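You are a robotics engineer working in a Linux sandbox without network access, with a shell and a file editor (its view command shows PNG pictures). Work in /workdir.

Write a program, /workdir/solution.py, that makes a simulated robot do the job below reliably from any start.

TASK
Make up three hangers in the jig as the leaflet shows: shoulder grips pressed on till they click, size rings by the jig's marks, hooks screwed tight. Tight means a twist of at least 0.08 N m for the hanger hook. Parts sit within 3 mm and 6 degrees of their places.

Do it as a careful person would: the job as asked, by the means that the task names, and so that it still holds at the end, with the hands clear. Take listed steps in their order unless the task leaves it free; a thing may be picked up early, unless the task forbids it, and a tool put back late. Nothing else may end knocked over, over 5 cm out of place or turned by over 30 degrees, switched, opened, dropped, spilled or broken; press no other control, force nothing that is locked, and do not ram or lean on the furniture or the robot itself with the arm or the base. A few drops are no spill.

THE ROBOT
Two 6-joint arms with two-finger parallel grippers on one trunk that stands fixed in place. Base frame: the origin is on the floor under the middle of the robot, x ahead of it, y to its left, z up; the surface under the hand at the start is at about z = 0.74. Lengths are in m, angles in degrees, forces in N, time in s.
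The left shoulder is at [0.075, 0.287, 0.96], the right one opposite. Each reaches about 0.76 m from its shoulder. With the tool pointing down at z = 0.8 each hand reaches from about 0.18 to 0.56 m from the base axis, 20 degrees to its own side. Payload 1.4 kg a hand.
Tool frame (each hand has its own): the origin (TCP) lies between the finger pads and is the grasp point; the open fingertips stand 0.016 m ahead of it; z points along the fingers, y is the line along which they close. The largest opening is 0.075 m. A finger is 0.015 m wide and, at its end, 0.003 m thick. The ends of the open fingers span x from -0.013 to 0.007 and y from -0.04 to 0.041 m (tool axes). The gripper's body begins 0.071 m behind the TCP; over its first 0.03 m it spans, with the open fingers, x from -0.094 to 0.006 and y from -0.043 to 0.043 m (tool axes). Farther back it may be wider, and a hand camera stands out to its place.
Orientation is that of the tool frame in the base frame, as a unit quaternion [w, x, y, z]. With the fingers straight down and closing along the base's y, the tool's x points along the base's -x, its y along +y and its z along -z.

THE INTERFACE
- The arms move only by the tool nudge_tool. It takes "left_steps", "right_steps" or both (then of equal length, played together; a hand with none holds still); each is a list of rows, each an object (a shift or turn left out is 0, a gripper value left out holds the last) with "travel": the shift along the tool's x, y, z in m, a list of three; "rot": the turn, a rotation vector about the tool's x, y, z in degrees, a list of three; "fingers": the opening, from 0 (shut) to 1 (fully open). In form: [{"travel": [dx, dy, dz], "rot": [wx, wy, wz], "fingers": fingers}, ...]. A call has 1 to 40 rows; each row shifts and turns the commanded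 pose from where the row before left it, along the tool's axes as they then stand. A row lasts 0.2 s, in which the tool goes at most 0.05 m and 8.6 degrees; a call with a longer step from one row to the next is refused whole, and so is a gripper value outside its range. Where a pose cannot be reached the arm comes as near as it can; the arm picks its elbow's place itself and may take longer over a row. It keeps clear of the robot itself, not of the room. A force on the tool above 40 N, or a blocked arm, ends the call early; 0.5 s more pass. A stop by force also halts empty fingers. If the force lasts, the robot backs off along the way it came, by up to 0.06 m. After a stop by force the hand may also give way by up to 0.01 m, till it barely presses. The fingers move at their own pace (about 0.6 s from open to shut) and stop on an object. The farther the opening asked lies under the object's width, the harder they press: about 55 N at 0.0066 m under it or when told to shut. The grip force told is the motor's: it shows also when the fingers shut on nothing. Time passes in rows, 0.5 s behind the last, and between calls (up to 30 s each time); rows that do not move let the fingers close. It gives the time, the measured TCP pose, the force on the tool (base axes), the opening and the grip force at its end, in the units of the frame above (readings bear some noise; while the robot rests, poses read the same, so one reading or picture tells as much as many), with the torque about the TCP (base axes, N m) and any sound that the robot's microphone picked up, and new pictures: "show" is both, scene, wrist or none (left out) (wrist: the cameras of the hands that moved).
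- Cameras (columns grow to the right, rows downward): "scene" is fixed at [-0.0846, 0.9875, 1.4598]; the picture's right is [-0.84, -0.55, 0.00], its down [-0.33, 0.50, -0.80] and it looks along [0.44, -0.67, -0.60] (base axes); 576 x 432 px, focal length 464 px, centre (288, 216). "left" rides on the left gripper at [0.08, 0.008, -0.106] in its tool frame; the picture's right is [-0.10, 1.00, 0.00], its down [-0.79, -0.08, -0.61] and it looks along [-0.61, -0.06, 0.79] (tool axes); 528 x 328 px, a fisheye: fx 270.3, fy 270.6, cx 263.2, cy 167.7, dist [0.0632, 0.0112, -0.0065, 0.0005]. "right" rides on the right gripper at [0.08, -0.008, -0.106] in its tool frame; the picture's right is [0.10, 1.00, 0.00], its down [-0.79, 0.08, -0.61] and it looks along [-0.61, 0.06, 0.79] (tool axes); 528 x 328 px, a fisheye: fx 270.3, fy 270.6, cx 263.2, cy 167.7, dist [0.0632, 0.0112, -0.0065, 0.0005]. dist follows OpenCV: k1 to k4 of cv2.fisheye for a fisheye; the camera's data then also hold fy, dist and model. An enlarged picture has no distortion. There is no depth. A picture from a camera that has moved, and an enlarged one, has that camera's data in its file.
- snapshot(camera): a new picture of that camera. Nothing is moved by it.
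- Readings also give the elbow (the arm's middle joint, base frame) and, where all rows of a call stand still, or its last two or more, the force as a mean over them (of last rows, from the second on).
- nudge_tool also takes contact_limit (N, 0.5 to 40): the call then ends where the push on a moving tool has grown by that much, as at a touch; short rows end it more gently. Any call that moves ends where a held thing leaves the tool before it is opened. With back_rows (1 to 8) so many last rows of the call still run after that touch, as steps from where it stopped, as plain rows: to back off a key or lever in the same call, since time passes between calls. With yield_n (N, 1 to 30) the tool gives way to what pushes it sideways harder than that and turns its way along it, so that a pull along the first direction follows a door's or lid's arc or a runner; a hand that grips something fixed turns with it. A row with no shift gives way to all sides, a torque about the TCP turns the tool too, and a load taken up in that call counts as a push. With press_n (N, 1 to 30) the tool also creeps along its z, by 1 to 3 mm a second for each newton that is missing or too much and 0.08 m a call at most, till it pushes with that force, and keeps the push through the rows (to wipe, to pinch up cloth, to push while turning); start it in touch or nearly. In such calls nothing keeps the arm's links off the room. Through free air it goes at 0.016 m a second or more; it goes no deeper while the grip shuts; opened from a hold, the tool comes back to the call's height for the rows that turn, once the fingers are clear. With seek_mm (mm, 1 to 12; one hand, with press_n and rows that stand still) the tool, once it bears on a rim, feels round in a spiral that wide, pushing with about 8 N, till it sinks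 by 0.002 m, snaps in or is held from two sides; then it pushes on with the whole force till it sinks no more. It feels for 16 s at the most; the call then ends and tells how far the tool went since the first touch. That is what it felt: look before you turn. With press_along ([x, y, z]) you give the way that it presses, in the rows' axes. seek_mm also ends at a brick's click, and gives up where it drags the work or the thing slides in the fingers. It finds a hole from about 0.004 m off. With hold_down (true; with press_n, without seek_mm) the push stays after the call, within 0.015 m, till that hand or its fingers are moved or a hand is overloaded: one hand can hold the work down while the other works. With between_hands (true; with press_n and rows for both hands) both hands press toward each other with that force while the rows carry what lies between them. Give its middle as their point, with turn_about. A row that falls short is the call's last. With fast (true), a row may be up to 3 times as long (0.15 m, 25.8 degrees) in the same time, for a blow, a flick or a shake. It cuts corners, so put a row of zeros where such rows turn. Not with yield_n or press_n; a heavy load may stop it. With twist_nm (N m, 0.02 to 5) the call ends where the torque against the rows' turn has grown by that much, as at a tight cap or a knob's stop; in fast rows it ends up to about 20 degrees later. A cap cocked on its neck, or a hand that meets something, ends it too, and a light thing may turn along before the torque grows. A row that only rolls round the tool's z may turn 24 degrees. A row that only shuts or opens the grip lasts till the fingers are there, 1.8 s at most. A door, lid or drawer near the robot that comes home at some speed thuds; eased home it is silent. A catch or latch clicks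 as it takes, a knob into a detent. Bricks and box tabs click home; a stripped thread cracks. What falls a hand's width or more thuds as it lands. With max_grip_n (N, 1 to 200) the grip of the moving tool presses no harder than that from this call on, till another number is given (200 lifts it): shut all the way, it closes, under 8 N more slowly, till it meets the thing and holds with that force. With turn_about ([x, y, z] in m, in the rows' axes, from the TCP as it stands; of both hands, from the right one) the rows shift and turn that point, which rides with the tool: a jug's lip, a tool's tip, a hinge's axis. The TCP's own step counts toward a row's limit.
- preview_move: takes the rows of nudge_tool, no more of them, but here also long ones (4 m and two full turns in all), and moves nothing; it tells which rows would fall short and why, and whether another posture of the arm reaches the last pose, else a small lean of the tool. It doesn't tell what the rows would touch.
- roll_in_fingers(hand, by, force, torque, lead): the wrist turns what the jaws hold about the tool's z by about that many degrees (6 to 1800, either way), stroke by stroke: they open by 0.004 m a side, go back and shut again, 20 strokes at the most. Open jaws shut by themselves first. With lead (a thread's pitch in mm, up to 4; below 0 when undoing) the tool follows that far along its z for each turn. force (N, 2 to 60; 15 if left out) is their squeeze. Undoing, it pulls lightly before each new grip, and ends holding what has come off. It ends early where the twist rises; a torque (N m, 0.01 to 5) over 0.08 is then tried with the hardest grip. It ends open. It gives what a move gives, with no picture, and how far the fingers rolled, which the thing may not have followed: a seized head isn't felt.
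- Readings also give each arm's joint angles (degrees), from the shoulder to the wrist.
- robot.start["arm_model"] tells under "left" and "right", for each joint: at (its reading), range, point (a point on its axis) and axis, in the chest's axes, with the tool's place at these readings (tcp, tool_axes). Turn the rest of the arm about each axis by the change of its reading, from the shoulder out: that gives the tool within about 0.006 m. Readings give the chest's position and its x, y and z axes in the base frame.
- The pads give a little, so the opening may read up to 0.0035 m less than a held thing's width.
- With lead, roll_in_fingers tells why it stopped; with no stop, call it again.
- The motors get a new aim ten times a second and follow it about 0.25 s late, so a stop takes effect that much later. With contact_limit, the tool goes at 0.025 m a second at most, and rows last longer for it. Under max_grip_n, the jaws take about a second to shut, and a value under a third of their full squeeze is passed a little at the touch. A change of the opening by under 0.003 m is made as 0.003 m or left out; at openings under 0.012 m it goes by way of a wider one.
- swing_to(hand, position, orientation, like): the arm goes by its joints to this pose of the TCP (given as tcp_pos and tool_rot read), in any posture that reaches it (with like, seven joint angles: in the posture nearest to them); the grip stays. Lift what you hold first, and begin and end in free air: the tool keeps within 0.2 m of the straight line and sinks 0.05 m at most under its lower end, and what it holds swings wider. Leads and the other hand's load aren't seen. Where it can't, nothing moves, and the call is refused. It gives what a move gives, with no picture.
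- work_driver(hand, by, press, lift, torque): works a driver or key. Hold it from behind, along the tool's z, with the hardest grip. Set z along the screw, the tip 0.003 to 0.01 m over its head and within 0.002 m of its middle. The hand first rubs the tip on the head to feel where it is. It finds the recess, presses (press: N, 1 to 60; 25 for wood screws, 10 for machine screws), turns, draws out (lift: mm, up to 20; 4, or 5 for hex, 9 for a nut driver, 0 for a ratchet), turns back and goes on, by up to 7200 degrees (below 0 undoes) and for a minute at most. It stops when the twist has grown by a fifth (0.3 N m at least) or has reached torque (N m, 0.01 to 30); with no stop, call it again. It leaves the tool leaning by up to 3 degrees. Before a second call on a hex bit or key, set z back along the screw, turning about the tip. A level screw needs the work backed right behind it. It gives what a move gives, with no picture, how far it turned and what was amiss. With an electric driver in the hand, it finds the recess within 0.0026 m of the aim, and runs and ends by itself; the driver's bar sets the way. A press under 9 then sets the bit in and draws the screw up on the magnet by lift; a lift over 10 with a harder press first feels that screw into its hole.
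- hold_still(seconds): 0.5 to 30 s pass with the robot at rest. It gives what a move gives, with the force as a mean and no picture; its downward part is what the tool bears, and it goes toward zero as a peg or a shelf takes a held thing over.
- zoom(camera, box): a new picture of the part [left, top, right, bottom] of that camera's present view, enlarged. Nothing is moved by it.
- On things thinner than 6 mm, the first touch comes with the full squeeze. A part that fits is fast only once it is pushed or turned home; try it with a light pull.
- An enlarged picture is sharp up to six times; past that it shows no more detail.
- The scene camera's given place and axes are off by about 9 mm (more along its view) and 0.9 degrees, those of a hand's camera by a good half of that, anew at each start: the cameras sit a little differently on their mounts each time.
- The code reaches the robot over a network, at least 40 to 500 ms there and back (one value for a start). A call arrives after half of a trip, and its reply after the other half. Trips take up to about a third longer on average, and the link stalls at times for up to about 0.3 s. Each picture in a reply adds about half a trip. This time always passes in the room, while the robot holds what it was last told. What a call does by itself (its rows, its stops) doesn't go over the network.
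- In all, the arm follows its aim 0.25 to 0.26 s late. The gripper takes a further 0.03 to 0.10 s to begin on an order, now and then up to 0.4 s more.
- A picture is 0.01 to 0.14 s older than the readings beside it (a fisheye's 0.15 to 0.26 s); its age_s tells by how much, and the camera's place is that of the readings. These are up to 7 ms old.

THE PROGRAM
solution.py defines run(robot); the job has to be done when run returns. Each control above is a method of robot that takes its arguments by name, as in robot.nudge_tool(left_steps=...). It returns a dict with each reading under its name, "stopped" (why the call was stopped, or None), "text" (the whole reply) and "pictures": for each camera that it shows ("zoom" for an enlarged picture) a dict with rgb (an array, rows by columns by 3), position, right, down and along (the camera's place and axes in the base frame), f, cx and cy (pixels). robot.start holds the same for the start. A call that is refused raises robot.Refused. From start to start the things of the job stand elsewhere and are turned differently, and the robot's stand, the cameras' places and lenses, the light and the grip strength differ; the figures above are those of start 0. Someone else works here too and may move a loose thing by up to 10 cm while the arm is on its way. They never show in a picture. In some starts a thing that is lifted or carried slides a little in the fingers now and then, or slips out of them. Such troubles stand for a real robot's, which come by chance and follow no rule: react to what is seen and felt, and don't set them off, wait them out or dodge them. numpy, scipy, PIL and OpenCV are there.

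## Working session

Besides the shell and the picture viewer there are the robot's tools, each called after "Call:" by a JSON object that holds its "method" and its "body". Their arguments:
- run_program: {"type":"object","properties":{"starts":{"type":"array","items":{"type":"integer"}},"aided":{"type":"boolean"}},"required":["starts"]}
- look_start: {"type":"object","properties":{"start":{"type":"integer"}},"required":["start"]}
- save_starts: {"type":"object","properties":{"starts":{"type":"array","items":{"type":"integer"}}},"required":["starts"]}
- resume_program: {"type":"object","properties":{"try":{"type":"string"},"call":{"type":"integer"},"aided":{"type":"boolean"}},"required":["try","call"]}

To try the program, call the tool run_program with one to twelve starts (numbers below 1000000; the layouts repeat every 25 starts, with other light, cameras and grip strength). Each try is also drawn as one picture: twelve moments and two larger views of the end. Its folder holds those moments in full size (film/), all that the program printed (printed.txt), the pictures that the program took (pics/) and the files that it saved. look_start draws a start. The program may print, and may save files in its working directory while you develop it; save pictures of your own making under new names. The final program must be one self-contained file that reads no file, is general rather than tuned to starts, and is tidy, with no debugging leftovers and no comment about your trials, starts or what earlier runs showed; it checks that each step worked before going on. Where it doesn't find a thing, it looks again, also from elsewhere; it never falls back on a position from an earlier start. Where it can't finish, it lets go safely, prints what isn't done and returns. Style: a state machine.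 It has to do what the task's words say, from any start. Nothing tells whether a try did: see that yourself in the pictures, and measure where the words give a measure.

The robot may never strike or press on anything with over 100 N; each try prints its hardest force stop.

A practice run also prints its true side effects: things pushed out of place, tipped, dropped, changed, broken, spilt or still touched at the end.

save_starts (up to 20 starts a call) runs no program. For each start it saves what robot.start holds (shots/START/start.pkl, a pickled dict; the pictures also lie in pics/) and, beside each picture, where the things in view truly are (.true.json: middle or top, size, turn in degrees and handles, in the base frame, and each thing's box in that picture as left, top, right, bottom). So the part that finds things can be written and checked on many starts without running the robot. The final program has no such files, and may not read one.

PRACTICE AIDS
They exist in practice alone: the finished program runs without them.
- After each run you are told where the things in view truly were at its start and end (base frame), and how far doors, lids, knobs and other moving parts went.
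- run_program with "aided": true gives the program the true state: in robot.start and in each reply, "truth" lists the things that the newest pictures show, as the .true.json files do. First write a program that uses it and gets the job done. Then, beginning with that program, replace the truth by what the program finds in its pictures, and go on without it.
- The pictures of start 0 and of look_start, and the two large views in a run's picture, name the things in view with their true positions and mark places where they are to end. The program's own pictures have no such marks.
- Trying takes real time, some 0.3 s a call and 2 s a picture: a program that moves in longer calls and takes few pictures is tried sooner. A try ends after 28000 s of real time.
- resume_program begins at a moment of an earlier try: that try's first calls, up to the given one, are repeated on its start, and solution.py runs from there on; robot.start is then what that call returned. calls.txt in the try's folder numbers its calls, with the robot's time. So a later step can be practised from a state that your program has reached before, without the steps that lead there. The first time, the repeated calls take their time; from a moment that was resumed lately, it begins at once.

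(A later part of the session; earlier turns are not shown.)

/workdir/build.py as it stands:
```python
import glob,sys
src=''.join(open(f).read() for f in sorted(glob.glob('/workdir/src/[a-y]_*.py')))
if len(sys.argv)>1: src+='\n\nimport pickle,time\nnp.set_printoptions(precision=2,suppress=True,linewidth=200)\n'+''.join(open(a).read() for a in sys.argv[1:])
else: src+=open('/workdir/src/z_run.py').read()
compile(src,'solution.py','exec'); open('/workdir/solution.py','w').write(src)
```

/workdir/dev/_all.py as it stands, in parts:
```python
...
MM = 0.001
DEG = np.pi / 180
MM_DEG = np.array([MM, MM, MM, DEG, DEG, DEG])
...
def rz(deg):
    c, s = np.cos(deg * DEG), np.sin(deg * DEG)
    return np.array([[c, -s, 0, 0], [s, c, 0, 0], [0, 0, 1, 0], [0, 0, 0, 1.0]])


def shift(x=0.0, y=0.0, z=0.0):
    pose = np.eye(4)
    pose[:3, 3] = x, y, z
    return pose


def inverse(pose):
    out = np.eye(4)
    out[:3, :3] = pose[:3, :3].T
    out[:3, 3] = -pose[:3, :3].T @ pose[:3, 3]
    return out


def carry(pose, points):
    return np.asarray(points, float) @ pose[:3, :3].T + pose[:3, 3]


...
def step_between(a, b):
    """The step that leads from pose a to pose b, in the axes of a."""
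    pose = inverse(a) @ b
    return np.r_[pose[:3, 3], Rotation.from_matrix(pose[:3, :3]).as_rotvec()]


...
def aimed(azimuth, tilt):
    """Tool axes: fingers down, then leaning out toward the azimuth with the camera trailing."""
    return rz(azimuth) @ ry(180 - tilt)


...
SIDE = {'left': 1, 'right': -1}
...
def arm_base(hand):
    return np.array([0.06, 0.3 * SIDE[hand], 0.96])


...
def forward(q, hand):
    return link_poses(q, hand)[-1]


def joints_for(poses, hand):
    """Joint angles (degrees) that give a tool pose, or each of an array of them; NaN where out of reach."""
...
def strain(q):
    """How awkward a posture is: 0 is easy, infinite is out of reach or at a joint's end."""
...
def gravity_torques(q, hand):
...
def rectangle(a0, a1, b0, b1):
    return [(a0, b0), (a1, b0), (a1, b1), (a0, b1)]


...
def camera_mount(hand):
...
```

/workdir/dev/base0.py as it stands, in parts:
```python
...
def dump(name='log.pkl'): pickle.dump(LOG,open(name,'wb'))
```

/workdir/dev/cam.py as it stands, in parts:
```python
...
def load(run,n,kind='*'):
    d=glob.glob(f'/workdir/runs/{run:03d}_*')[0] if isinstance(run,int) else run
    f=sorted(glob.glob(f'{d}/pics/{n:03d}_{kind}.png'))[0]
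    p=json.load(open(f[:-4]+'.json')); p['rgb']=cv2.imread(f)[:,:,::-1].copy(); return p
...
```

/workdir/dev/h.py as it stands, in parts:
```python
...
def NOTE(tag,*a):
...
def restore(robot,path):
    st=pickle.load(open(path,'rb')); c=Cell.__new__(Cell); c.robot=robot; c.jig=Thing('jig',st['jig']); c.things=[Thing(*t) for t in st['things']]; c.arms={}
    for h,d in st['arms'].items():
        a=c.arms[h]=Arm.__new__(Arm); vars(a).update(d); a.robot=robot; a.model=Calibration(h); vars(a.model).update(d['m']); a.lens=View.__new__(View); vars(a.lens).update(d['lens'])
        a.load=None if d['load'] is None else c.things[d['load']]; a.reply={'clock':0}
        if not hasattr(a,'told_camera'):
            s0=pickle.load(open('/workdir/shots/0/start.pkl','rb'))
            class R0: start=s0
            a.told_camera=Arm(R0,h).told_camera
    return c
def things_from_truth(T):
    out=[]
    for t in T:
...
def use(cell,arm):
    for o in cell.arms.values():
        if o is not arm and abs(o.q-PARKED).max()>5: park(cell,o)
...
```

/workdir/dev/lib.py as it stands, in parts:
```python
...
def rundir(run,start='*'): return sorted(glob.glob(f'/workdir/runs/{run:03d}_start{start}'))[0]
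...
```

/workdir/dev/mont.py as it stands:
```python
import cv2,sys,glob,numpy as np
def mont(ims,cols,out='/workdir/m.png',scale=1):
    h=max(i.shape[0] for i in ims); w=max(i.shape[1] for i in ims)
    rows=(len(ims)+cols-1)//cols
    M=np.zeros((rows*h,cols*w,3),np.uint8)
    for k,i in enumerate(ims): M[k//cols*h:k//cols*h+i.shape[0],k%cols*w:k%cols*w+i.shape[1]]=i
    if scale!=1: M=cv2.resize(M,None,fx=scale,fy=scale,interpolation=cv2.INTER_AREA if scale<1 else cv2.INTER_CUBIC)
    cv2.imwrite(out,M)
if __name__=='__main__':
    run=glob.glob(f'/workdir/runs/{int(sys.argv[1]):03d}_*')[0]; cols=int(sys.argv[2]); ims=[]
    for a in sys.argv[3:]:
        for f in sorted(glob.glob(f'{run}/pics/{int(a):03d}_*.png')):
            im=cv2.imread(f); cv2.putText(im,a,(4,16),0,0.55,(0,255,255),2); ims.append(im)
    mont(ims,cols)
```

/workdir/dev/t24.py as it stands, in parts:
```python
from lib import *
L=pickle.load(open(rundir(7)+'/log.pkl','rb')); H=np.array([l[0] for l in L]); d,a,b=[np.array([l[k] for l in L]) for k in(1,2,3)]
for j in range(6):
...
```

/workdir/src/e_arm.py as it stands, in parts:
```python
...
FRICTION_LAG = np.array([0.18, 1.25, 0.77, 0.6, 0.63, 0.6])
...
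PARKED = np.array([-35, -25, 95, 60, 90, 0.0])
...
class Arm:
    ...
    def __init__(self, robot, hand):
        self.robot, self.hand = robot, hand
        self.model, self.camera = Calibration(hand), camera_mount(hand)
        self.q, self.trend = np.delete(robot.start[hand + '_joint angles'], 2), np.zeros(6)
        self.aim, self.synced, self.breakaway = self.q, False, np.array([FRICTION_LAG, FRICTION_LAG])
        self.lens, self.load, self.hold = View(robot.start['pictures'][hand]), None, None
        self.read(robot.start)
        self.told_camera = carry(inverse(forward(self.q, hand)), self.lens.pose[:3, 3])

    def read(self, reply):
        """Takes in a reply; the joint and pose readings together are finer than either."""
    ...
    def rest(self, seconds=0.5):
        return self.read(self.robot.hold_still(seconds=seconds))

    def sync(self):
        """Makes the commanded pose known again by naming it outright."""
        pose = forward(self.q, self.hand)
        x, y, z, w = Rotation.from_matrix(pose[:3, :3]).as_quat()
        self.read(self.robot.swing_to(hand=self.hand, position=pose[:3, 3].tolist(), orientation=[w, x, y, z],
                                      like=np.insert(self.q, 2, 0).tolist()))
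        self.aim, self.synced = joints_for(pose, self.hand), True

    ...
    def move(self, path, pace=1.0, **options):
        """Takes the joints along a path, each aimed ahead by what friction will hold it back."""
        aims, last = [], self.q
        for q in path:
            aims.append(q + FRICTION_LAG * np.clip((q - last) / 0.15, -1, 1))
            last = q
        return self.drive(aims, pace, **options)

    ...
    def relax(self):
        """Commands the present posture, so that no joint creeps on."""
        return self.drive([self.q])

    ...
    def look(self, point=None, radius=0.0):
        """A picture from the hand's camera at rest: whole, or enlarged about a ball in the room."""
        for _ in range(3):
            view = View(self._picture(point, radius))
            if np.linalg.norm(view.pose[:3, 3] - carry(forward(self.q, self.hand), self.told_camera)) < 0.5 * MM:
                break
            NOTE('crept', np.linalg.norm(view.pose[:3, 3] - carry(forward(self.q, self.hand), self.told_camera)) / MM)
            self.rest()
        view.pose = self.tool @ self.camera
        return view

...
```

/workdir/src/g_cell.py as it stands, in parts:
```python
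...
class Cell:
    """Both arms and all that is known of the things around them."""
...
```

Call:
{"method": "resume_program", "body": {"try": "019_start0", "call": 794, "aided": true}}

```text
start 0: the program ran to its end; ended at 1518 s after 159 calls; force stops 0; side effects: none; picture: runs/020_start0/film.png
truly, at the start (base frame, m): hanger bar middle [0.416, 0.489, 0.746], turned -177.0 degrees; red size ring middle [0.272, -0.26, 0.747], turned -74.0 degrees; hanger bar middle [0.413, 0.645, 0.746], turned 174.0 degrees; green size ring middle [0.3, -0.168, 0.747], turned 92.0 degrees; hanger bar middle [0.411, -0.052, 0.746], turned 3.0 degrees; yellow size ring middle [0.319, -0.21, 0.747], turned -114.0 degrees; hanger hook middle [0.57, -0.222, 0.794], turned -92.0 degrees; shoulder grip middle [0.246, 0.37, 0.748], turned -170.0 degrees; shoulder grip middle [0.263, 0.311, 0.748], turned 101.0 degrees; hanger hook middle [0.5, -0.22, 0.794], turned -92.0 degrees; shoulder grip middle [0.285, 0.253, 0.748], turned -109.0 degrees; shoulder grip middle [0.246, 0.145, 0.748], turned -146.0 degrees; hanger hook middle [0.43, -0.218, 0.794], turned -92.0 degrees; shoulder grip middle [0.312, 0.183, 0.748], turned 148.0 degrees; shoulder grip middle [0.256, 0.071, 0.748], turned -119.0 degrees; hook holder middle [0.5, -0.22, 0.751], turned -92.0 degrees
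truly, at the end (base frame, m): hanger bar middle [0.515, 0.219, 0.819], turned 90.0 degrees; red size ring middle [0.579, 0.246, 0.75], turned -45.0 degrees; hanger bar middle [0.446, 0.219, 0.82], turned 90.0 degrees; green size ring middle [0.447, 0.219, 0.851], turned 89.0 degrees; hanger bar middle [0.375, 0.225, 0.824], turned 90.0 degrees; hanger hook middle [0.57, -0.222, 0.794], turned -92.0 degrees; shoulder grip middle [0.246, 0.37, 0.748], turned -170.0 degrees; shoulder grip middle [0.263, 0.311, 0.748], turned 101.0 degrees; hanger hook middle [0.5, -0.22, 0.794], turned -92.0 degrees; shoulder grip middle [0.285, 0.253, 0.748], turned -109.0 degrees; shoulder grip middle [0.445, 0.063, 0.789], turned 90.0 degrees; hanger hook middle [0.449, 0.219, 0.9], turned -118.0 degrees; shoulder grip middle [0.515, 0.375, 0.789], turned -90.0 degrees; shoulder grip middle [0.256, 0.071, 0.748], turned -119.0 degrees; hanger leaflet middle [0.728, 0.227, 0.873], turned -88.0 degrees; scrap tray middle [0.42, -0.62, 0.755], turned -90.0 degrees
stroke 77 -100 gap 0.0032 | -1.4 3.2 0.05 -0  | -1.4 3.2 0.04 -0  | -1.5 3.2 0.07 2  | -1.2 3.2 0.08 3  | 
crept 1.1764021811173773
crept 1.218645375845577
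crept 1.1509286442564497
   hook 0.83 [ 0.   0.7 92.5] -112 [([0.445, 0.22, 0.903], 68.0)]
saved turned0 call 813
stroke 80 -100 gap 0.0034 | -1.4 3.4 0.03 0  | -1.7 3.4 0.02 1  | -1.7 3.4 0.06 3  | -1.7 3.4 -0.01 2  | 
crept 1.4233668211696386
crept 1.445764548203973
crept 1.445764548203973
   hook 0.88 [ 0.4  0.8 92. ] 69 [([0.445, 0.22, 0.903], -111.0)]
saved turned1 call 830
stroke 81 -99 gap 0.0032 | -1.7 3.2 0.07 0  | -1.7 3.2 0.04 3  | -1.7 3.2 0.08 1  | -2.0 3.2 0.04 2  | 
crept 1.2917089977324394
crept 1.3061546055842748
crept 1.3061546055842748
   hook 0.86 [ 0.2  0.3 91.2] -111 [([0.445, 0.22, 0.902], 70.0)]
saved turned2 call 849
stroke 81 -99 gap 0.0032 | -1.8 3.2 0.08 -0  | -1.6 3.2 0.03 2  | -1.7 3.2 0.03 2  | -2.1 3.2 0.06 1  | 
crept 1.473513047241109
crept 1.5179813762146728
crept 1.533005487542132
   hook 0.86 [ 0.3 -0.3 91. ] 69 [([0.445, 0.22, 0.902], -111.0)]
saved turned3 call 866
stroke 81 -99 gap 0.0032 | -1.9 3.2 0.01 -0  | -1.6 3.2 0.01 2  | -1.8 3.2 0.07 2  | -1.9 3.2 0.04 1  | 
crept 1.1645331999489885
crept 1.171184834030516
crept 1.2425093805371383
   hook 0.86 [-0.3 -1.  90.2] -112 [([0.445, 0.219, 0.901], 70.0)]
saved turned4 call 883
stroke 80 -100 gap 0.0032 | -2.1 3.2 0.01 0  | -1.6 3.2 0.05 1  | -1.9 3.2 0.05 2  | -1.9 3.2 0.06 1  | 
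crept 1.3781346802681018
crept 1.3915717763774873
crept 1.369846358972284
   hook 0.87 [-0.  -0.8 90. ] 70 [([0.445, 0.219, 0.901], -111.0)]
saved turned5 call 900
stroke 82 -98 gap 0.0032 | -1.9 3.2 0.04 -0  | -1.3 3.2 0.05 2  | -1.9 3.2 0.07 2  | -2.1 3.2 0.03 1  | 
crept 1.192664556788182
crept 1.3079661386541754
crept 1.2470907942979887
   hook 0.79 [ 0.3 -0.5 90.7] -109 [([0.445, 0.219, 0.901], 71.0)]
saved turned6 call 917
stroke 83 -97 gap 0.0032 | -2.0 3.2 0.05 -0  | -1.9 3.2 0.04 3  | -2.0 3.2 0.04 2  | -2.5 3.4 0.15 2  | 
crept 1.5518408679650033
crept 1.5247684594595967
crept 1.4926111246327953
   hook 0.84 [ 0.3 -0.2 90.3] 73 [([0.445, 0.219, 0.9], -108.0)]
saved turned7 call 935
stroke 85 -95 gap 0.0032 | -6.0 12.0 0.73 0  | 
crept 0.7320893153048008
crept 0.7927635747061553
crept 0.7721875953161238
   hook 0.43 [ 1.2 -1.9 90.7] 36 [([0.449, 0.219, 0.9], -118.0)]
saved turned8 call 953
```

```bash
cd /workdir
cd dev && cat > t37.py <<'E'
from lib import *
run=rundir(20)
fs=sorted(glob.glob(run+'/pics/*_left.json'))
for k,f in enumerate(fs[-9:]):
    p=json.load(open(f)); st=pickle.load(open(f'{run}/turned{k}.pkl','rb')); q=st['arms']['left']['q']; T=forward(q,'left')
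    P=shift(*p['position']); P[:3,:3]=np.array([p[k] for k in('right','down','along')]).T
    print(q,(inverse(T)@P)[:3,3]/MM,step_between(camera_mount('left'),inverse(T)@P)/MM_DEG,st['arms']['left']['told_camera']/MM)
E
python3 t37.py
```

```text
[ 17.93  23.16  83.18  70.5   88.59 -95.6 ] [ -66.2   -50.39 -102.35] [ -43.86  117.35   95.41   -0.09   90.   -114.55] [  80.37    8.1  -105.96]
[ 18.05  22.75  83.83  69.69  88.07 -94.8 ] [ -78.74  -11.41 -134.28] [  -3.84  143.75   75.45    1.18  106.83 -139.61] [  80.37    8.1  -105.96]
[ 18.    23.49  83.52  69.73  88.3  -93.6 ] [  79.95   10.11 -110.23] [ 2.1   2.46 -3.44  0.21 -1.27  1.45] [  80.37    8.1  -105.96]
[ 18.19  23.4   83.91  69.51  88.3  -93.9 ] [  79.87    7.62 -110.64] [-0.36  2.97 -3.57 -0.13  0.01  0.97] [  80.37    8.1  -105.96]
[ 18.29  23.39  83.93  69.34  88.4  -93.79] [  81.36    6.63 -106.98] [-1.5  -0.36 -1.53 -0.19  0.24 -0.35] [  80.37    8.1  -105.96]
[ 18.69  23.49  83.99  69.4   88.5  -93.9 ] [  82.47    5.69 -106.92] [-2.54 -1.2  -2.1  -0.19  0.4  -0.28] [  80.37    8.1  -105.96]
[ 18.81  24.08  83.18  69.9   88.7  -92.5 ] [  82.54    7.04 -106.62] [-1.21 -1.55 -1.98 -0.29 -0.03  1.  ] [  80.37    8.1  -105.96]
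[ 18.58  24.    82.7   69.9   88.41 -91.  ] [  78.36   10.3  -104.  ] [ 2.44 -0.11  2.45 -0.05 -2.04  2.23] [  80.37    8.1  -105.96]
[ 8.11 32.71 69.4  74.49 88.7  40.3 ] [ -67.89   41.62 -101.54] [ 47.88 111.09  91.58   0.42 -88.82 112.66] [  80.37    8.1  -105.96]
```

```bash
cd /workdir && ls runs/020_start0/pics | grep json | tail -42 | tr '\n' ' '; sed -n '795,815p' runs/020_start0/calls.txt | tr '\n' ';'; for f in $(ls runs/020_start0/pics/*.json | grep -v true | tail -8); do echo $f; cut -c1-140 $f; echo; done
```

```text
1001_zoom.json 1003_zoom.json 1005_zoom.json 1007_left.json 1019_zoom.json 1021_zoom.json 1023_zoom.json 1025_left.json 862_left.json 875_zoom.json 877_zoom.json 879_zoom.json 881_left.json 893_zoom.json 895_zoom.json 897_zoom.json 899_left.json 912_zoom.json 914_zoom.json 916_zoom.json 918_left.json 930_zoom.json 932_zoom.json 934_zoom.json 936_left.json 947_zoom.json 949_zoom.json 951_zoom.json 953_left.json 965_zoom.json 967_zoom.json 969_zoom.json 971_left.json 982_zoom.json 984_zoom.json 986_zoom.json 988_left.json 795 1202.4 s nudge_tool;796 1203.9 s nudge_tool;797 1205.5 s nudge_tool;798 1207.2 s nudge_tool;799 1211.6 s nudge_tool;800 1212.9 s hold_still;801 1215.8 s nudge_tool;802 1218.6 s nudge_tool;803 1221.3 s nudge_tool;804 1224.3 s nudge_tool;805 1225.3 s nudge_tool;806 1226.7 s nudge_tool;807 1226.9 s zoom;808 1228.3 s hold_still;809 1228.5 s zoom;810 1229.9 s hold_still;811 1230.2 s zoom;812 1231.6 s hold_still;813 1232.2 s snapshot;814 1240.9 s nudge_tool;815 1242.5 s nudge_tool;runs/020_start0/pics/965_zoom.json
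{"position": [0.4775, 0.2871, 1.0495], "right": [0.88, -0.4712, 0.0587], "down": [-0.4003, -0.6697, 0.6254], "along": [-0.2554, -0.5739, -0.

runs/020_start0/pics/967_zoom.json
{"position": [0.4775, 0.287, 1.0495], "right": [0.8799, -0.4714, 0.0588], "down": [-0.4005, -0.6697, 0.6254], "along": [-0.2555, -0.5738, -0

runs/020_start0/pics/969_zoom.json
{"position": [0.4775, 0.2869, 1.0495], "right": [0.8798, -0.4715, 0.0588], "down": [-0.4007, -0.6696, 0.6253], "along": [-0.2555, -0.5738, -

runs/020_start0/pics/971_left.json
{"position": [0.4775, 0.2867, 1.0496], "right": [0.8797, -0.4717, 0.0589], "down": [-0.4009, -0.6695, 0.6253], "along": [-0.2555, -0.5737, -

runs/020_start0/pics/982_zoom.json
{"position": [0.4768, 0.287, 1.0493], "right": [0.8906, -0.4516, 0.0526], "down": [-0.3822, -0.6809, 0.6248], "along": [-0.2464, -0.5766, -0

runs/020_start0/pics/984_zoom.json
{"position": [0.4767, 0.2869, 1.0493], "right": [0.8906, -0.4517, 0.0526], "down": [-0.3823, -0.6809, 0.6247], "along": [-0.2464, -0.5765, -

runs/020_start0/pics/986_zoom.json
{"position": [0.4767, 0.2869, 1.0493], "right": [0.8905, -0.4518, 0.0526], "down": [-0.3824, -0.6809, 0.6247], "along": [-0.2464, -0.5765, -

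runs/020_start0/pics/988_left.json
{"position": [0.4767, 0.2868, 1.0493], "right": [0.8905, -0.4519, 0.0527], "down": [-0.3825, -0.6809, 0.6246], "along": [-0.2465, -0.5764, -
```

```bash
cd /workdir/dev && sed -i "s/fs=sorted(glob.glob(run+'\/pics\/\*_left.json'))/fs=sorted(glob.glob(run+'\/pics\/*_left.json'),key=lambda f:int(f.split('\/')[-1].split('_')[0]))/" t37.py && python3 t37.py
```

```text
[ 17.93  23.16  83.18  70.5   88.59 -95.6 ] [  79.67    7.26 -106.03] [-0.7   0.34  0.22 -0.06  0.04  0.02] [  80.37    8.1  -105.96]
[ 18.05  22.75  83.83  69.69  88.07 -94.8 ] [  79.47    7.03 -106.38] [-0.91  0.73  0.08 -0.01  0.03  0.  ] [  80.37    8.1  -105.96]
[ 18.    23.49  83.52  69.73  88.3  -93.6 ] [  79.51    7.38 -105.97] [-0.57  0.41  0.36 -0.1  -0.02  0.06] [  80.37    8.1  -105.96]
[ 18.19  23.4   83.91  69.51  88.3  -93.9 ] [  79.34    7.09 -106.25] [-0.84  0.74  0.26 -0.03  0.01  0.04] [  80.37    8.1  -105.96]
[ 18.29  23.39  83.93  69.34  88.4  -93.79] [  79.59    7.18 -105.81] [-0.77  0.27  0.45 -0.1   0.02  0.05] [  80.37    8.1  -105.96]
[ 18.69  23.49  83.99  69.4   88.5  -93.9 ] [  79.57    6.98 -106.29] [-0.98  0.59  0.1  -0.1   0.04  0.04] [  80.37    8.1  -105.96]
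[ 18.81  24.08  83.18  69.9   88.7  -92.5 ] [  79.68    7.06 -105.96] [-0.91  0.3   0.29 -0.11  0.02  0.01] [  80.37    8.1  -105.96]
[ 18.58  24.    82.7   69.9   88.41 -91.  ] [  79.4     6.96 -106.43] [-0.97  0.82  0.09 -0.05 -0.03  0.04] [  80.37    8.1  -105.96]
[ 8.11 32.71 69.4  74.49 88.7  40.3 ] [  79.68    8.35 -106.09] [ 0.38  0.29  0.1  -0.02 -0.04 -0.  ] [  80.37    8.1  -105.96]
```

```bash
cd /workdir/dev && cat > t38.py <<'E'
from lib import *
for i in range(12):
    s=pickle.load(open(f'../shots/{i}/start.pkl','rb'))
    if i==0: print(s['arm_model']['left']); print([k for k in s])
    for h in SIDE:
        q=np.delete(s[h+'_joint angles'],2); T=forward(q,h); p=s['pictures'][h]
        print(i,h,q,(T[:3,:3].T@(s[h+'_tcp_pos']-T[:3,3]))/MM,carry(inverse(T),p['position'])/MM,s['chest position'],end=' ')
    print()
E
python3 t38.py
```

```text
{'at': [40.67, 9.38, 0.0, 87.85, 82.37, 89.34, 39.97], 'range': [[-148.0, 173.0], [-88.0, 118.0], [0.0, 0.0], [2.0, 175.0], [-88.0, 88.0], [2.0, 178.0], [-118.0, 118.0]], 'point': [[0.06, 0.3, -0.0409], [0.0752, 0.2869, 0.0], [0.0752, 0.2869, 0.0], [0.1078, 0.2589, 0.2605], [0.2979, 0.0956, 0.2892], [0.3283, 0.0695, 0.2154], [0.2982, 0.0948, 0.1799]], 'axis': [[0.0, 0.0, -1.0], [0.6517, 0.7585, 0.0], [0.0, 0.0, 0.0], [0.6517, 0.7585, 0.0], [0.6517, 0.7585, 0.0], [0.7585, -0.6516, 0.0069], [0.0022, 0.0133, 0.9999]], 'slides': [False, False, False, False, False, False, False], 'tcp': [0.2539, 0.0936, 0.049], 'tool_axes': [[-0.9999, 0.0123, 0.0021], [0.0122, 0.9998, -0.0133], [-0.0022, -0.0133, -0.9999]]}
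['stopped', 'text', 'clock', 'left_tcp_pos', 'left_tool_rot', 'left_force', 'left_ft_torque', 'left_finger_gap', 'left_grasp_force', 'left_joint angles', 'left_elbow', 'right_tcp_pos', 'right_tool_rot', 'right_force', 'right_ft_torque', 'right_finger_gap', 'right_grasp_force', 'right_joint angles', 'right_elbow', 'chest position', 'chest axes', 'pictures', 'arm_model']
0 left [40.7  9.4 87.8 82.4 89.3 40. ] [-0.32  0.06  0.01] [  80.17    8.11 -105.91] [0.0001, 0.0, 0.96] 0 right [28.  10.  92.3 77.8 90.1 27.2] [ 0.05 -0.32 -0.24] [  79.34   -7.67 -106.56] [0.0001, 0.0, 0.96] 
1 left [-20.9   6.4  96.9  77.7  90.5 -20.2] [-0.01 -0.44  0.29] [  78.98    7.03 -106.08] [-0.0001, -0.0001, 0.9601] 1 right [10.5  5.7 97.2 77.1 89.3 10.3] [ 0.17 -0.33  0.2 ] [  80.03   -8.37 -106.23] [-0.0001, -0.0001, 0.9601] 
2 left [28.1 10.2 92.  77.7 90.4 27.5] [ 0.23 -0.19  0.1 ] [  80.3     7.94 -106.04] [0.0001, -0.0001, 0.9598] 2 right [43.6 15.5 85.4 79.1 89.5 42.9] [ 0.01 -0.09  0.36] [  81.04   -7.44 -104.6 ] [0.0001, -0.0001, 0.9598] 
3 left [42.3 13.5 88.  78.4 90.4 41.9] [-0.11 -0.02 -0.09] [  79.32    8.45 -105.93] [0.0, 0.0, 0.96] 3 right [26.9  8.5 94.1 77.4 89.5 26.4] [ 0.08  0.19 -0.3 ] [  78.97   -7.89 -106.56] [0.0, 0.0, 0.96] 
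4 left [39.7  8.2 86.4 85.4 89.3 39. ] [ 0.06 -0.38  0.02] [  78.9     8.06 -105.96] [0.0, -0.0, 0.96] 4 right [26.5  7.9 90.1 82.  89.5 26.1] [-0.07 -0.49  0.29] [  79.1    -8.6  -106.27] [0.0, -0.0, 0.96] 
5 left [32.2 17.3 82.9 79.5 90.3 31.5] [ 0.02 -0.16  0.12] [  79.76    8.24 -106.14] [-0.0001, 0.0, 0.96] 5 right [25.6  6.5 96.3 77.1 89.3 25.2] [-0.06 -0.43  0.01] [  79.39   -7.63 -106.3 ] [-0.0001, 0.0, 0.96] 
6 left [28.8 12.4 80.2 87.3 89.3 28.2] [ 0.25 -0.12  0.08] [  79.51    8.23 -105.99] [0.0, 0.0001, 0.96] 6 right [-33.4   5.4  89.4  84.9  90.3 -33. ] [ 0.52 -0.15  0.26] [  79.51   -7.97 -106.3 ] [0.0, 0.0001, 0.96] 
7 left [ 4.7 -0.9 96.5 84.4 89.4  4.4] [-0.3  -0.14 -0.17] [  79.14    8.14 -106.1 ] [0.0, -0.0, 0.96] 7 right [-18.5   6.7  96.9  77.4  90.5 -18. ] [ 0.04 -0.08  0.41] [  79.25   -8.06 -105.96] [0.0, -0.0, 0.96] 
8 left [23.5  2.9 94.2 82.8 90.  23. ] [-0.27 -0.31 -0.04] [  80.03    7.71 -105.97] [-0.0, -0.0, 0.96] 8 right [-25.2   5.8  97.9  77.2  90.5 -24.5] [ 0.14 -0.26  0.15] [  79.48   -7.55 -106.43] [-0.0, -0.0, 0.96] 
9 left [-26.    5.8  97.7  77.4  90.6 -25.3] [-0.18 -0.01  0.06] [  78.93    8.12 -106.06] [0.0001, 0.0001, 0.96] 9 right [11.5 15.5 85.5 78.9 89.3 11.1] [ 0.13 -0.04 -0.3 ] [  79.37   -8.18 -106.36] [0.0001, 0.0001, 0.96] 
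10 left [32.6 18.  82.1 79.7 89.4 31.8] [-0.08 -0.05  0.02] [  79.83    8.2  -106.17] [-0.0001, 0.0001, 0.9599] 10 right [25.1  5.6 97.5 76.9 89.4 24.7] [ 0.01 -0.07 -0.14] [  79.34   -7.71 -106.47] [-0.0001, 0.0001, 0.9599] 
11 left [31.8 16.6 83.9 79.4 89.8 31.1] [-0.02 -0.13  0.37] [  80.22    7.57 -106.04] [-0.0001, 0.0, 0.96] 11 right [-34.4   5.5  98.   76.4  90.2 -33.8] [ 0.33  0.05 -0.23] [  79.61   -7.29 -106.37] [-0.0001, 0.0, 0.96] 
```

```bash
cd /workdir && python3 - <<'E'
p='src/e_arm.py'; s=open(p).read()
s=s.replace("""        self.told_camera = carry(inverse(forward(self.q, hand)), self.lens.pose[:3, 3])
""","")
old=s[s.index("            if np.linalg.norm(view.pose[:3, 3] - carry(forward"):s.index("            self.rest()\n        view.pose = self.tool")]
s=s.replace(old,"""            crept = step_between(view.pose, forward(self.q, self.hand) @ camera_mount(self.hand))[3:]
            if np.linalg.norm(crept) < 0.22 * DEG:
                break
            NOTE('crept', np.linalg.norm(crept) / DEG)
""")
open(p,'w').write(s)
p='dev/h.py'; s=open(p).read()
i=s.index("\n        if not hasattr(a,'told_camera')"); j=s.index("\n    return c\ndef things_from")
s=s[:i]+s[j:]
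open(p,'w').write(s)
E
cat > dev/x9.py <<'E'
def run(robot):
    t0=time.time(); print('t',round(t0)%100000)
    c=Cell(robot); log=[]; rng=np.random.default_rng(int(abs(robot.start['left_joint angles'][0])*10))
    for a in c.arms.values(): a.sync(); a.move([PARKED])
    for a in c.arms.values():
        for k in range(5):
            while True:
                r,z,az,t=rng.uniform(.33,.68),rng.uniform(.93,1.0),rng.uniform(-50,0)*SIDE[a.hand]+15*SIDE[a.hand],rng.uniform(0,60)
                T=shift(*(arm_base(a.hand)[:2]+r*np.array([np.cos(az*DEG),np.sin(az*DEG)])),z)@aimed(az+rng.uniform(-25,25),t)@rz(rng.uniform(-60,60))
                q=joints_for(T,a.hand)
                if np.isfinite(strain(q)) and T[0,3]<.62 and T[0,3]>.3: break
            for i in range(12):
                goal=q if i==0 else q+rng.normal(0,1,6)*(2.0 if i%2 else .8)
                q0=a.q.copy(); pace=1 if i==0 else (.4,.4,.1)[i%3]; a.move([goal],pace); q1=a.q.copy(); aim=a.aim.copy(); raw=a.reply
                if i%2: a.relax()
                else: a.rest(); 
                q2=a.q.copy()
                if i%4==1: a.rest(2)
                log.append((a.hand,i,pace,q0,goal,aim,q1,q2,a.q.copy(),{k:v for k,v in raw.items() if k.startswith(a.hand)}))
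                if not i%2: a.relax()
        a.move([PARKED])
    pickle.dump(log,open('log.pkl','wb')); print('t',round(time.time())%100000,time.time()-t0)
E
python3 build.py dev/h.py dev/x9.py
```

```text
(no output)
```

Call:
{"method": "run_program", "body": {"starts": [1,2,3]}}

```text
start 1: the program ran to its end; ended at 532 s after 336 calls; force stops 0; side effects: none; picture: runs/021_start1/film.png
truly, at the start (base frame, m): hanger bar middle [0.6, 0.349, 0.746], turned -178.0 degrees; red size ring middle [0.446, -0.389, 0.747], turned 17.0 degrees; hanger bar middle [0.578, 0.48, 0.746], turned 179.0 degrees; green size ring middle [0.392, -0.306, 0.747], turned 146.0 degrees; hanger bar middle [0.573, -0.203, 0.746], turned -1.0 degrees; yellow size ring middle [0.512, -0.426, 0.747], turned -67.0 degrees; hanger hook middle [0.648, -0.313, 0.794], turned -91.0 degrees; shoulder grip middle [0.385, 0.252, 0.748], turned -84.0 degrees; shoulder grip middle [0.436, 0.238, 0.748], turned 166.0 degrees; hanger hook middle [0.578, -0.312, 0.794], turned -91.0 degrees; shoulder grip middle [0.443, 0.091, 0.748], turned -126.0 degrees; shoulder grip middle [0.376, 0.093, 0.748], turned -49.0 degrees; hanger hook middle [0.508, -0.312, 0.794], turned -91.0 degrees; shoulder grip middle [0.406, 0.028, 0.748], turned 171.0 degrees; shoulder grip middle [0.397, -0.022, 0.748], turned 70.0 degrees; hook holder middle [0.578, -0.312, 0.751], turned -91.0 degrees
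truly, at the end (base frame, m): hanger bar middle [0.6, 0.349, 0.746], turned -178.0 degrees; red size ring middle [0.446, -0.389, 0.747], turned 17.0 degrees; hanger bar middle [0.578, 0.48, 0.746], turned 179.0 degrees; green size ring middle [0.392, -0.306, 0.747], turned 146.0 degrees; hanger bar middle [0.573, -0.203, 0.746], turned -1.0 degrees; yellow size ring middle [0.512, -0.426, 0.747], turned -67.0 degrees; hanger hook middle [0.648, -0.313, 0.794], turned -91.0 degrees; shoulder grip middle [0.385, 0.252, 0.748], turned -84.0 degrees; shoulder grip middle [0.436, 0.238, 0.748], turned 166.0 degrees; hanger hook middle [0.578, -0.312, 0.794], turned -91.0 degrees; shoulder grip middle [0.443, 0.091, 0.748], turned -126.0 degrees; shoulder grip middle [0.376, 0.093, 0.748], turned -49.0 degrees; hanger hook middle [0.508, -0.312, 0.794], turned -91.0 degrees; shoulder grip middle [0.406, 0.028, 0.748], turned 171.0 degrees; shoulder grip middle [0.397, -0.022, 0.748], turned 70.0 degrees
t 1252
t 1415 162.38402771949768

start 2: the program ran to its end; ended at 566 s after 336 calls; force stops 0; side effects: none; picture: runs/021_start2/film.png
truly, at the start (base frame, m): hanger bar middle [0.463, 0.593, 0.746], turned -178.0 degrees; red size ring middle [0.456, -0.207, 0.747], turned 18.0 degrees; hanger bar middle [0.483, 0.743, 0.746], turned 178.0 degrees; green size ring middle [0.31, -0.137, 0.747], turned 3.0 degrees; hanger bar middle [0.473, 0.044, 0.746], turned -11.0 degrees; yellow size ring middle [0.331, -0.063, 0.747], turned 1.0 degrees; hanger hook middle [0.696, -0.079, 0.794], turned -86.0 degrees; shoulder grip middle [0.35, 0.441, 0.748], turned 58.0 degrees; shoulder grip middle [0.328, 0.377, 0.748], turned 156.0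 degrees; hanger hook middle [0.627, -0.083, 0.794], turned -86.0 degrees; shoulder grip middle [0.287, 0.262, 0.748], turned -64.0 degrees; shoulder grip middle [0.299, 0.325, 0.748], turned 1.0 degrees; hanger hook middle [0.557, -0.088, 0.794], turned -86.0 degrees; shoulder grip middle [0.364, 0.311, 0.748], turned 178.0 degrees; shoulder grip middle [0.325, 0.176, 0.748], turned -104.0 degrees; hook holder middle [0.627, -0.083, 0.751], turned -86.0 degrees
truly, at the end (base frame, m): hanger bar middle [0.463, 0.593, 0.746], turned -178.0 degrees; red size ring middle [0.456, -0.207, 0.747], turned 18.0 degrees; hanger bar middle [0.483, 0.743, 0.746], turned 178.0 degrees; green size ring middle [0.31, -0.137, 0.747], turned 3.0 degrees; hanger bar middle [0.473, 0.044, 0.746], turned -11.0 degrees; yellow size ring middle [0.331, -0.063, 0.747], turned 1.0 degrees; hanger hook middle [0.696, -0.079, 0.794], turned -86.0 degrees; shoulder grip middle [0.35, 0.441, 0.748], turned 58.0 degrees; shoulder grip middle [0.328, 0.377, 0.748], turned 156.0 degrees; hanger hook middle [0.627, -0.083, 0.794], turned -86.0 degrees; shoulder grip middle [0.287, 0.262, 0.748], turned -64.0 degrees; shoulder grip middle [0.299, 0.325, 0.748], turned 1.0 degrees; hanger hook middle [0.557, -0.088, 0.794], turned -86.0 degrees; shoulder grip middle [0.364, 0.311, 0.748], turned 178.0 degrees; shoulder grip middle [0.325, 0.176, 0.748], turned -104.0 degrees
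t 1253
t 1430 177.0496392250061

start 3: the program ran to its end; ended at 579 s after 336 calls; force stops 0; side effects: none; picture: runs/021_start3/film.png
truly, at the start (base frame, m): hanger bar middle [0.418, 0.49, 0.746], turned 180.0 degrees; red size ring middle [0.32, -0.209, 0.747], turned -144.0 degrees; hanger bar middle [0.436, 0.64, 0.746], turned -175.0 degrees; green size ring middle [0.258, -0.267, 0.747], turned -145.0 degrees; hanger bar middle [0.42, -0.065, 0.746], turned -2.0 degrees; yellow size ring middle [0.323, -0.285, 0.747], turned 48.0 degrees; hanger hook middle [0.551, -0.2, 0.794], turned -59.0 degrees; shoulder grip middle [0.291, 0.334, 0.748], turned -32.0 degrees; shoulder grip middle [0.232, 0.361, 0.748], turned 133.0 degrees; hanger hook middle [0.491, -0.236, 0.794], turned -59.0 degrees; shoulder grip middle [0.268, 0.27, 0.748], turned -132.0 degrees; shoulder grip middle [0.219, 0.219, 0.748], turned -158.0 degrees; hanger hook middle [0.431, -0.272, 0.794], turned -59.0 degrees; shoulder grip middle [0.262, 0.116, 0.748], turned -118.0 degrees; shoulder grip middle [0.275, 0.022, 0.748], turned 176.0 degrees; hook holder middle [0.491, -0.236, 0.751], turned -59.0 degrees
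truly, at the end (base frame, m): hanger bar middle [0.418, 0.49, 0.746], turned 180.0 degrees; red size ring middle [0.32, -0.209, 0.747], turned -144.0 degrees; hanger bar middle [0.436, 0.64, 0.746], turned -175.0 degrees; green size ring middle [0.258, -0.267, 0.747], turned -145.0 degrees; hanger bar middle [0.42, -0.065, 0.746], turned -2.0 degrees; yellow size ring middle [0.323, -0.285, 0.747], turned 48.0 degrees; hanger hook middle [0.551, -0.2, 0.794], turned -59.0 degrees; shoulder grip middle [0.291, 0.334, 0.748], turned -32.0 degrees; shoulder grip middle [0.232, 0.361, 0.748], turned 133.0 degrees; hanger hook middle [0.491, -0.236, 0.794], turned -59.0 degrees; shoulder grip middle [0.268, 0.27, 0.748], turned -132.0 degrees; shoulder grip middle [0.219, 0.219, 0.748], turned -158.0 degrees; hanger hook middle [0.431, -0.272, 0.794], turned -59.0 degrees; shoulder grip middle [0.262, 0.116, 0.748], turned -118.0 degrees; shoulder grip middle [0.275, 0.022, 0.748], turned 176.0 degrees
t 1250
t 1428 178.23265600204468
```

```bash
cd /workdir/dev && cat > t39.py <<'E'
from lib import *
import matplotlib; matplotlib.use('Agg'); import matplotlib.pyplot as plt
fig,ax=plt.subplots(3,6,figsize=(18,9))
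for s in (1,2,3):
    log=pickle.load(open(rundir(21,s)+'/log.pkl','rb'))
    for h in SIDE:
        R=[r for r in log if r[0]==h]
        q0,goal,aim,q1,q2,q3=(np.array([r[k] for r in R]) for k in range(3,9)); i=np.array([r[1] for r in R])
        g=np.array([gravity_torques(q,h) for q in q1]); d=goal-q0; out=f'{s}{h[0]} '
        for j in range(6):
            m=abs(q1-q0)[:,j]>.3
            up=(aim-q1)[m&(d[:,j]>0),j]; dn=(aim-q1)[m&(d[:,j]<0),j]
            out+=f'| {up.mean():.2f}~{up.std():.2f} {dn.mean():.2f}~{dn.std():.2f} '
            ax[0,j].plot(d[i>0,j],(q1-goal)[i>0,j],'.',ms=3); ax[1,j].plot(g[m,j] if j in(1,2,3,4) else q1[m,j],(aim-q1)[m,j],'.',ms=3)
            ax[2,j].plot(d[(i>0)&(i%2==1),j],(q2-q1)[(i>0)&(i%2==1),j],'r.',d[(i>0)&(i%2==0),j],(q2-q1)[(i>0)&(i%2==0),j],'b.',d[i%4==1,j],(q3-q2)[i%4==1,j],'g.',ms=3)
        print(out)
plt.tight_layout(); plt.savefig('../m.png',dpi=80)
E
rm -f ../m.png; python3 t39.py
```

```text
Traceback (most recent call last):
  File "/workdir/dev/t39.py", line 2, in <module>
    import matplotlib; matplotlib.use('Agg'); import matplotlib.pyplot as plt
    ^^^^^^^^^^^^^^^^^
ModuleNotFoundError: No module named 'matplotlib'
```

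```bash
cd /workdir/dev && cat > plot.py <<'E'
import numpy as np,cv2
COL=[(200,0,0),(0,0,220),(0,150,0),(0,140,220),(160,0,160),(120,120,0)]
def panel(series,title='',size=(260,240),xl=None,yl=None):
    w,h=size; im=np.full((h,w,3),255,np.uint8)
    X=np.concatenate([s[0] for s in series]); Y=np.concatenate([s[1] for s in series])
    xl=xl or (X.min(),X.max()+1e-9); yl=yl or (Y.min(),Y.max()+1e-9)
    f=lambda x,y:(int((x-xl[0])/(xl[1]-xl[0])*(w-10)+5),int(h-5-(y-yl[0])/(yl[1]-yl[0])*(h-25)))
    cv2.line(im,f(xl[0],0),f(xl[1],0),(200,200,200)); cv2.line(im,f(0,yl[0]),f(0,yl[1]),(200,200,200))
    for k,(x,y) in enumerate(series):
        for a,b in zip(x,y): cv2.circle(im,f(a,b),1,COL[k%6],-1)
    cv2.putText(im,f'{title} x{xl[0]:.1f}..{xl[1]:.1f} y{yl[0]:.1f}..{yl[1]:.1f}',(3,12),0,.38,(0,0,0)); cv2.rectangle(im,(0,0),(w-1,h-1),(0,0,0)); return im
def grid(rows,path='/workdir/m.png'): cv2.imwrite(path,np.vstack([np.hstack(r) for r in rows]))
E
cat > t39.py <<'E'
from lib import *
from plot import *
S=[[[] for j in range(6)] for k in range(3)]; C=[[[[],[]] for k in range(3)] for j in range(6)]
for s in (1,2,3):
    log=pickle.load(open(rundir(21,s)+'/log.pkl','rb'))
    for h in SIDE:
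        R=[r for r in log if r[0]==h]
        q0,goal,aim,q1,q2,q3=(np.array([r[k] for r in R]) for k in range(3,9)); i=np.array([r[1] for r in R])
        g=np.array([gravity_torques(q,h) for q in q1]); d=goal-q0; out=f'{s}{h[0]} '
        for j in range(6):
            m=abs(q1-q0)[:,j]>.3
            up=(aim-q1)[m&(d[:,j]>0),j]; dn=(aim-q1)[m&(d[:,j]<0),j]
            out+=f'| {up.mean():.2f}~{up.std():.2f} {dn.mean():.2f}~{dn.std():.2f} '
            S[0][j].append((d[i>0,j],(q1-goal)[i>0,j])); S[1][j].append((g[m,j] if j in(1,2,3,4) else q1[m,j],(aim-q1)[m,j]))
            for k,(mm,v) in enumerate((((i%2==1),q2-q1),((i>0)&(i%2==0),q2-q1),(i%4==1,q3-q2))): C[j][k][0]+=list(d[mm,j]); C[j][k][1]+=list(v[mm,j])
        print(out)
grid([[panel(S[0][j],f'err J{j+1}') for j in range(6)],[panel(S[1][j],'lag') for j in range(6)],[panel(C[j],'creep') for j in range(6)]])
E
rm -f ../m.png; python3 t39.py
```

```text
1l | 0.36~0.15 -0.32~0.14 | 1.00~0.28 -1.08~0.34 | 0.72~0.24 -0.98~0.28 | 0.91~0.35 -0.94~0.57 | 0.78~0.20 -0.72~0.21 | 0.92~0.33 -0.83~0.37 
1r | 0.30~0.16 -0.35~0.15 | 0.94~0.31 -1.31~0.38 | 0.94~0.27 -0.72~0.59 | 0.61~0.43 -1.11~0.26 | 0.81~0.21 -0.86~0.19 | 0.74~0.36 -0.70~0.24 
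2l | 0.30~0.13 -0.13~0.13 | 1.07~0.35 -1.42~0.31 | 0.89~0.39 -0.75~0.45 | 0.77~0.41 -1.01~0.45 | 0.92~0.16 -0.51~0.25 | 0.84~0.27 -0.56~0.29 
2r | 0.14~0.13 -0.36~0.18 | 1.34~0.59 -0.84~0.26 | 0.33~0.35 -1.89~0.78 | 1.29~0.38 -0.76~0.42 | 0.63~0.27 -0.86~0.20 | 0.55~0.22 -0.94~0.23 
3l | 0.38~0.12 -0.33~0.16 | 1.03~0.28 -1.66~0.37 | 0.70~0.29 -0.67~0.45 | 0.93~0.31 -1.24~0.40 | 0.81~0.29 -0.53~0.25 | 0.69~0.19 -0.61~0.17 
3r | 0.35~0.16 -0.29~0.20 | 0.96~0.31 -1.12~0.33 | 0.71~0.33 -0.80~0.33 | 0.81~0.33 -1.24~0.47 | 0.82~0.18 -0.57~0.22 | 0.81~0.27 -0.73~0.32 
```

View /workdir/m.png

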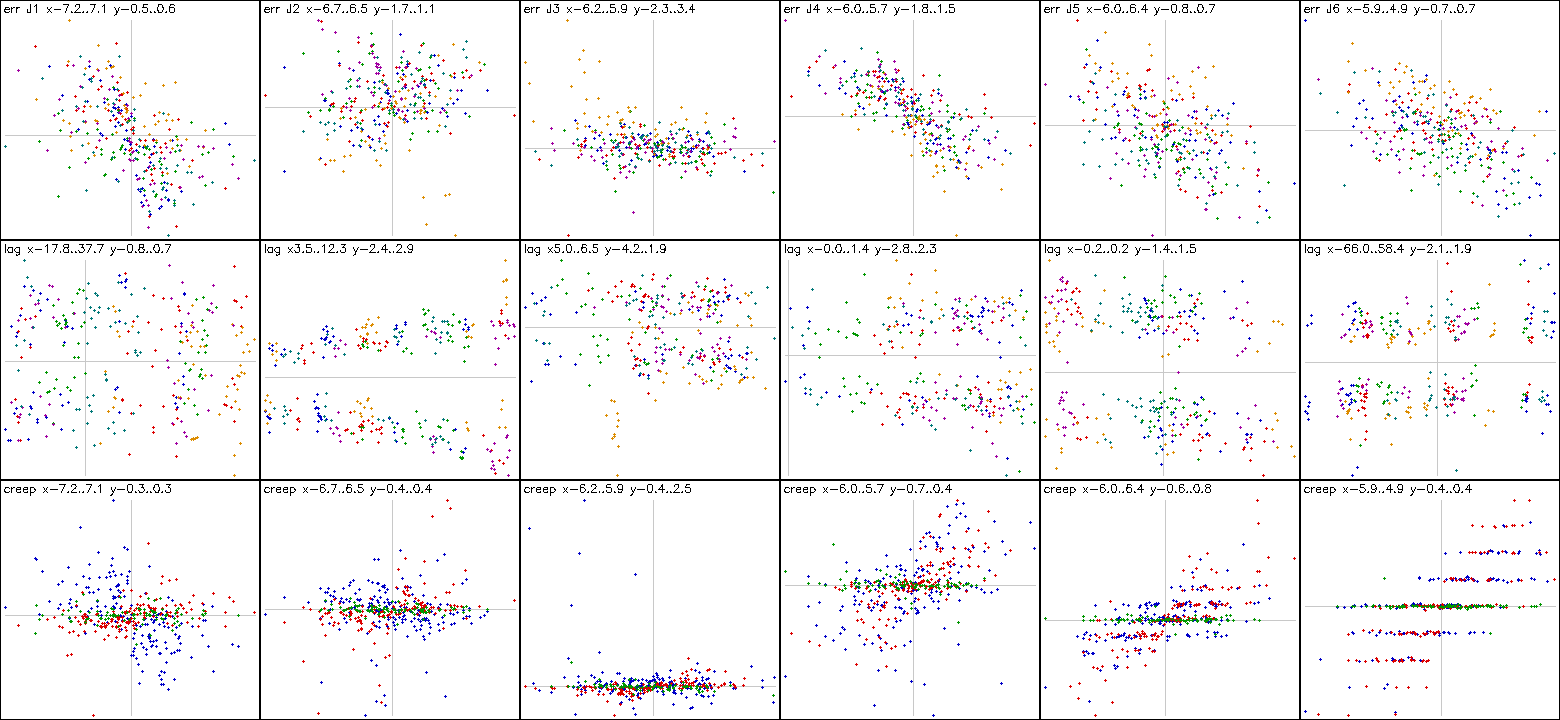

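```bash
cd /workdir/dev && cat > t40.py <<'E'
from lib import *
D=[]
for s in (1,2,3):
    log=pickle.load(open(rundir(21,s)+'/log.pkl','rb'))
    for h in SIDE:
        R=[r for r in log if r[0]==h]
        q0,goal,aim,q1,q2,q3=(np.array([r[k] for r in R]) for k in range(3,9)); i=np.array([r[1] for r in R]); pace=np.array([r[2] for r in R])
        g=np.array([gravity_torques(q,h) for q in q1]); D.append((f'{s}{h[0]}',q0,goal,aim,q1,q2,i,pace,g))
        bad=abs(q1-goal).max(1)>1.7
        if bad.any(): print(s,h,i[bad],q1[bad][0],(q1-goal)[bad][:3])
for j in range(6):
    X=[];Y=[];A=[]
    for k,(n,q0,goal,aim,q1,q2,i,pace,g) in enumerate(D):
        m=(abs(q2-q0)[:,j]>.25)&(abs(q1-goal).max(1)<1.7); d=(goal-q0)[m,j]; sg=np.sign(d); G=g[m,j]
        X.append(np.c_[sg,sg*abs(G),G,np.ones(len(G)),sg*np.exp(-abs(d)/1.5),sg*(pace[m]<.2),sg*(pace[m]>.9)]); Y.append((aim-q2)[m,j]); A.append(np.full(m.sum(),k))
    X=np.vstack(X);Y=np.concatenate(Y);A=np.concatenate(A)
    w=np.linalg.lstsq(X.T@X+1e-3*np.eye(7),X.T@Y,rcond=None)[0]; r=Y-X@w
    per=np.array([np.linalg.lstsq(X[A==k][:,[0,3]],r[A==k],rcond=None)[0] for k in range(6)]); r2=r-(X[:,[0,3]]*per[A]).sum(1)
    print(j+1,w.round(3),'rms',r.std().round(2),r2.std().round(2),'old',(Y-np.sign(X[:,0])*FRICTION_LAG[j]).std().round(2),'per',per.std(0))
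E
python3 t40.py
```

```text
1 left [0] [ 21.38  -4.97 127.44   3.32  67.91 -64.4 ] [[-0.08 -0.27  0.07  1.85  0.3   0.47]]
1 right [1] [-10.99  44.4   43.82  56.62  89.5    8.7 ] [[-0.13  1.12 -2.27  0.22  0.01  0.18]]
2 left [0] [ -6.7   17.11 114.79  -9.21  82.5   41.4 ] [[ 0.01  0.21 -0.69  2.13 -0.06 -1.23]]
2 right [ 0  1  3  4  6  7 10 11] [ 22.62  50.61  41.41  64.21  97.69 -23.1 ] [[ 0.   -0.72  1.87 -1.67 -0.48  0.94]
 [ 0.07 -1.51  2.32 -1.15  0.2   0.38]
 [ 0.08 -0.68  2.02 -0.91 -0.05  0.11]]
3 left [0] [ -7.99  23.21 100.23   5.32 113.2    9.9 ] [[-0.35  0.28  0.22  1.78 -0.62  0.07]]
3 right [0] [  0.63  22.55  89.92  14.8   94.19 -20.9 ] [[ 0.06  0.64 -0.2   2.23 -0.24  0.45]]
1 [ 0.35  0.    0.    0.01 -0.09  0.03 -0.21] rms 0.19 0.16 old 0.24 per [0.05 0.07]
2 [ 0.35  0.09 -0.02  0.05 -0.02  0.12  0.04] rms 0.27 0.24 old 0.39 per [0.05 0.11]
3 [ 0.81  0.01 -0.1   0.49 -0.33  0.04  0.04] rms 0.45 0.38 old 0.46 per [0.09 0.23]
4 [ 0.86  0.21  0.11 -0.15 -0.65  0.03 -0.2 ] rms 0.29 0.26 old 0.39 per [0.04 0.14]
5 [ 0.7   0.07 -0.63  0.05 -0.17 -0.05 -0.16] rms 0.23 0.19 old 0.24 per [0.07 0.11]
6 [ 0.66 -0.    0.    0.02 -0.17 -0.02 -0.05] rms 0.18 0.15 old 0.19 per [0.04 0.1 ]
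```

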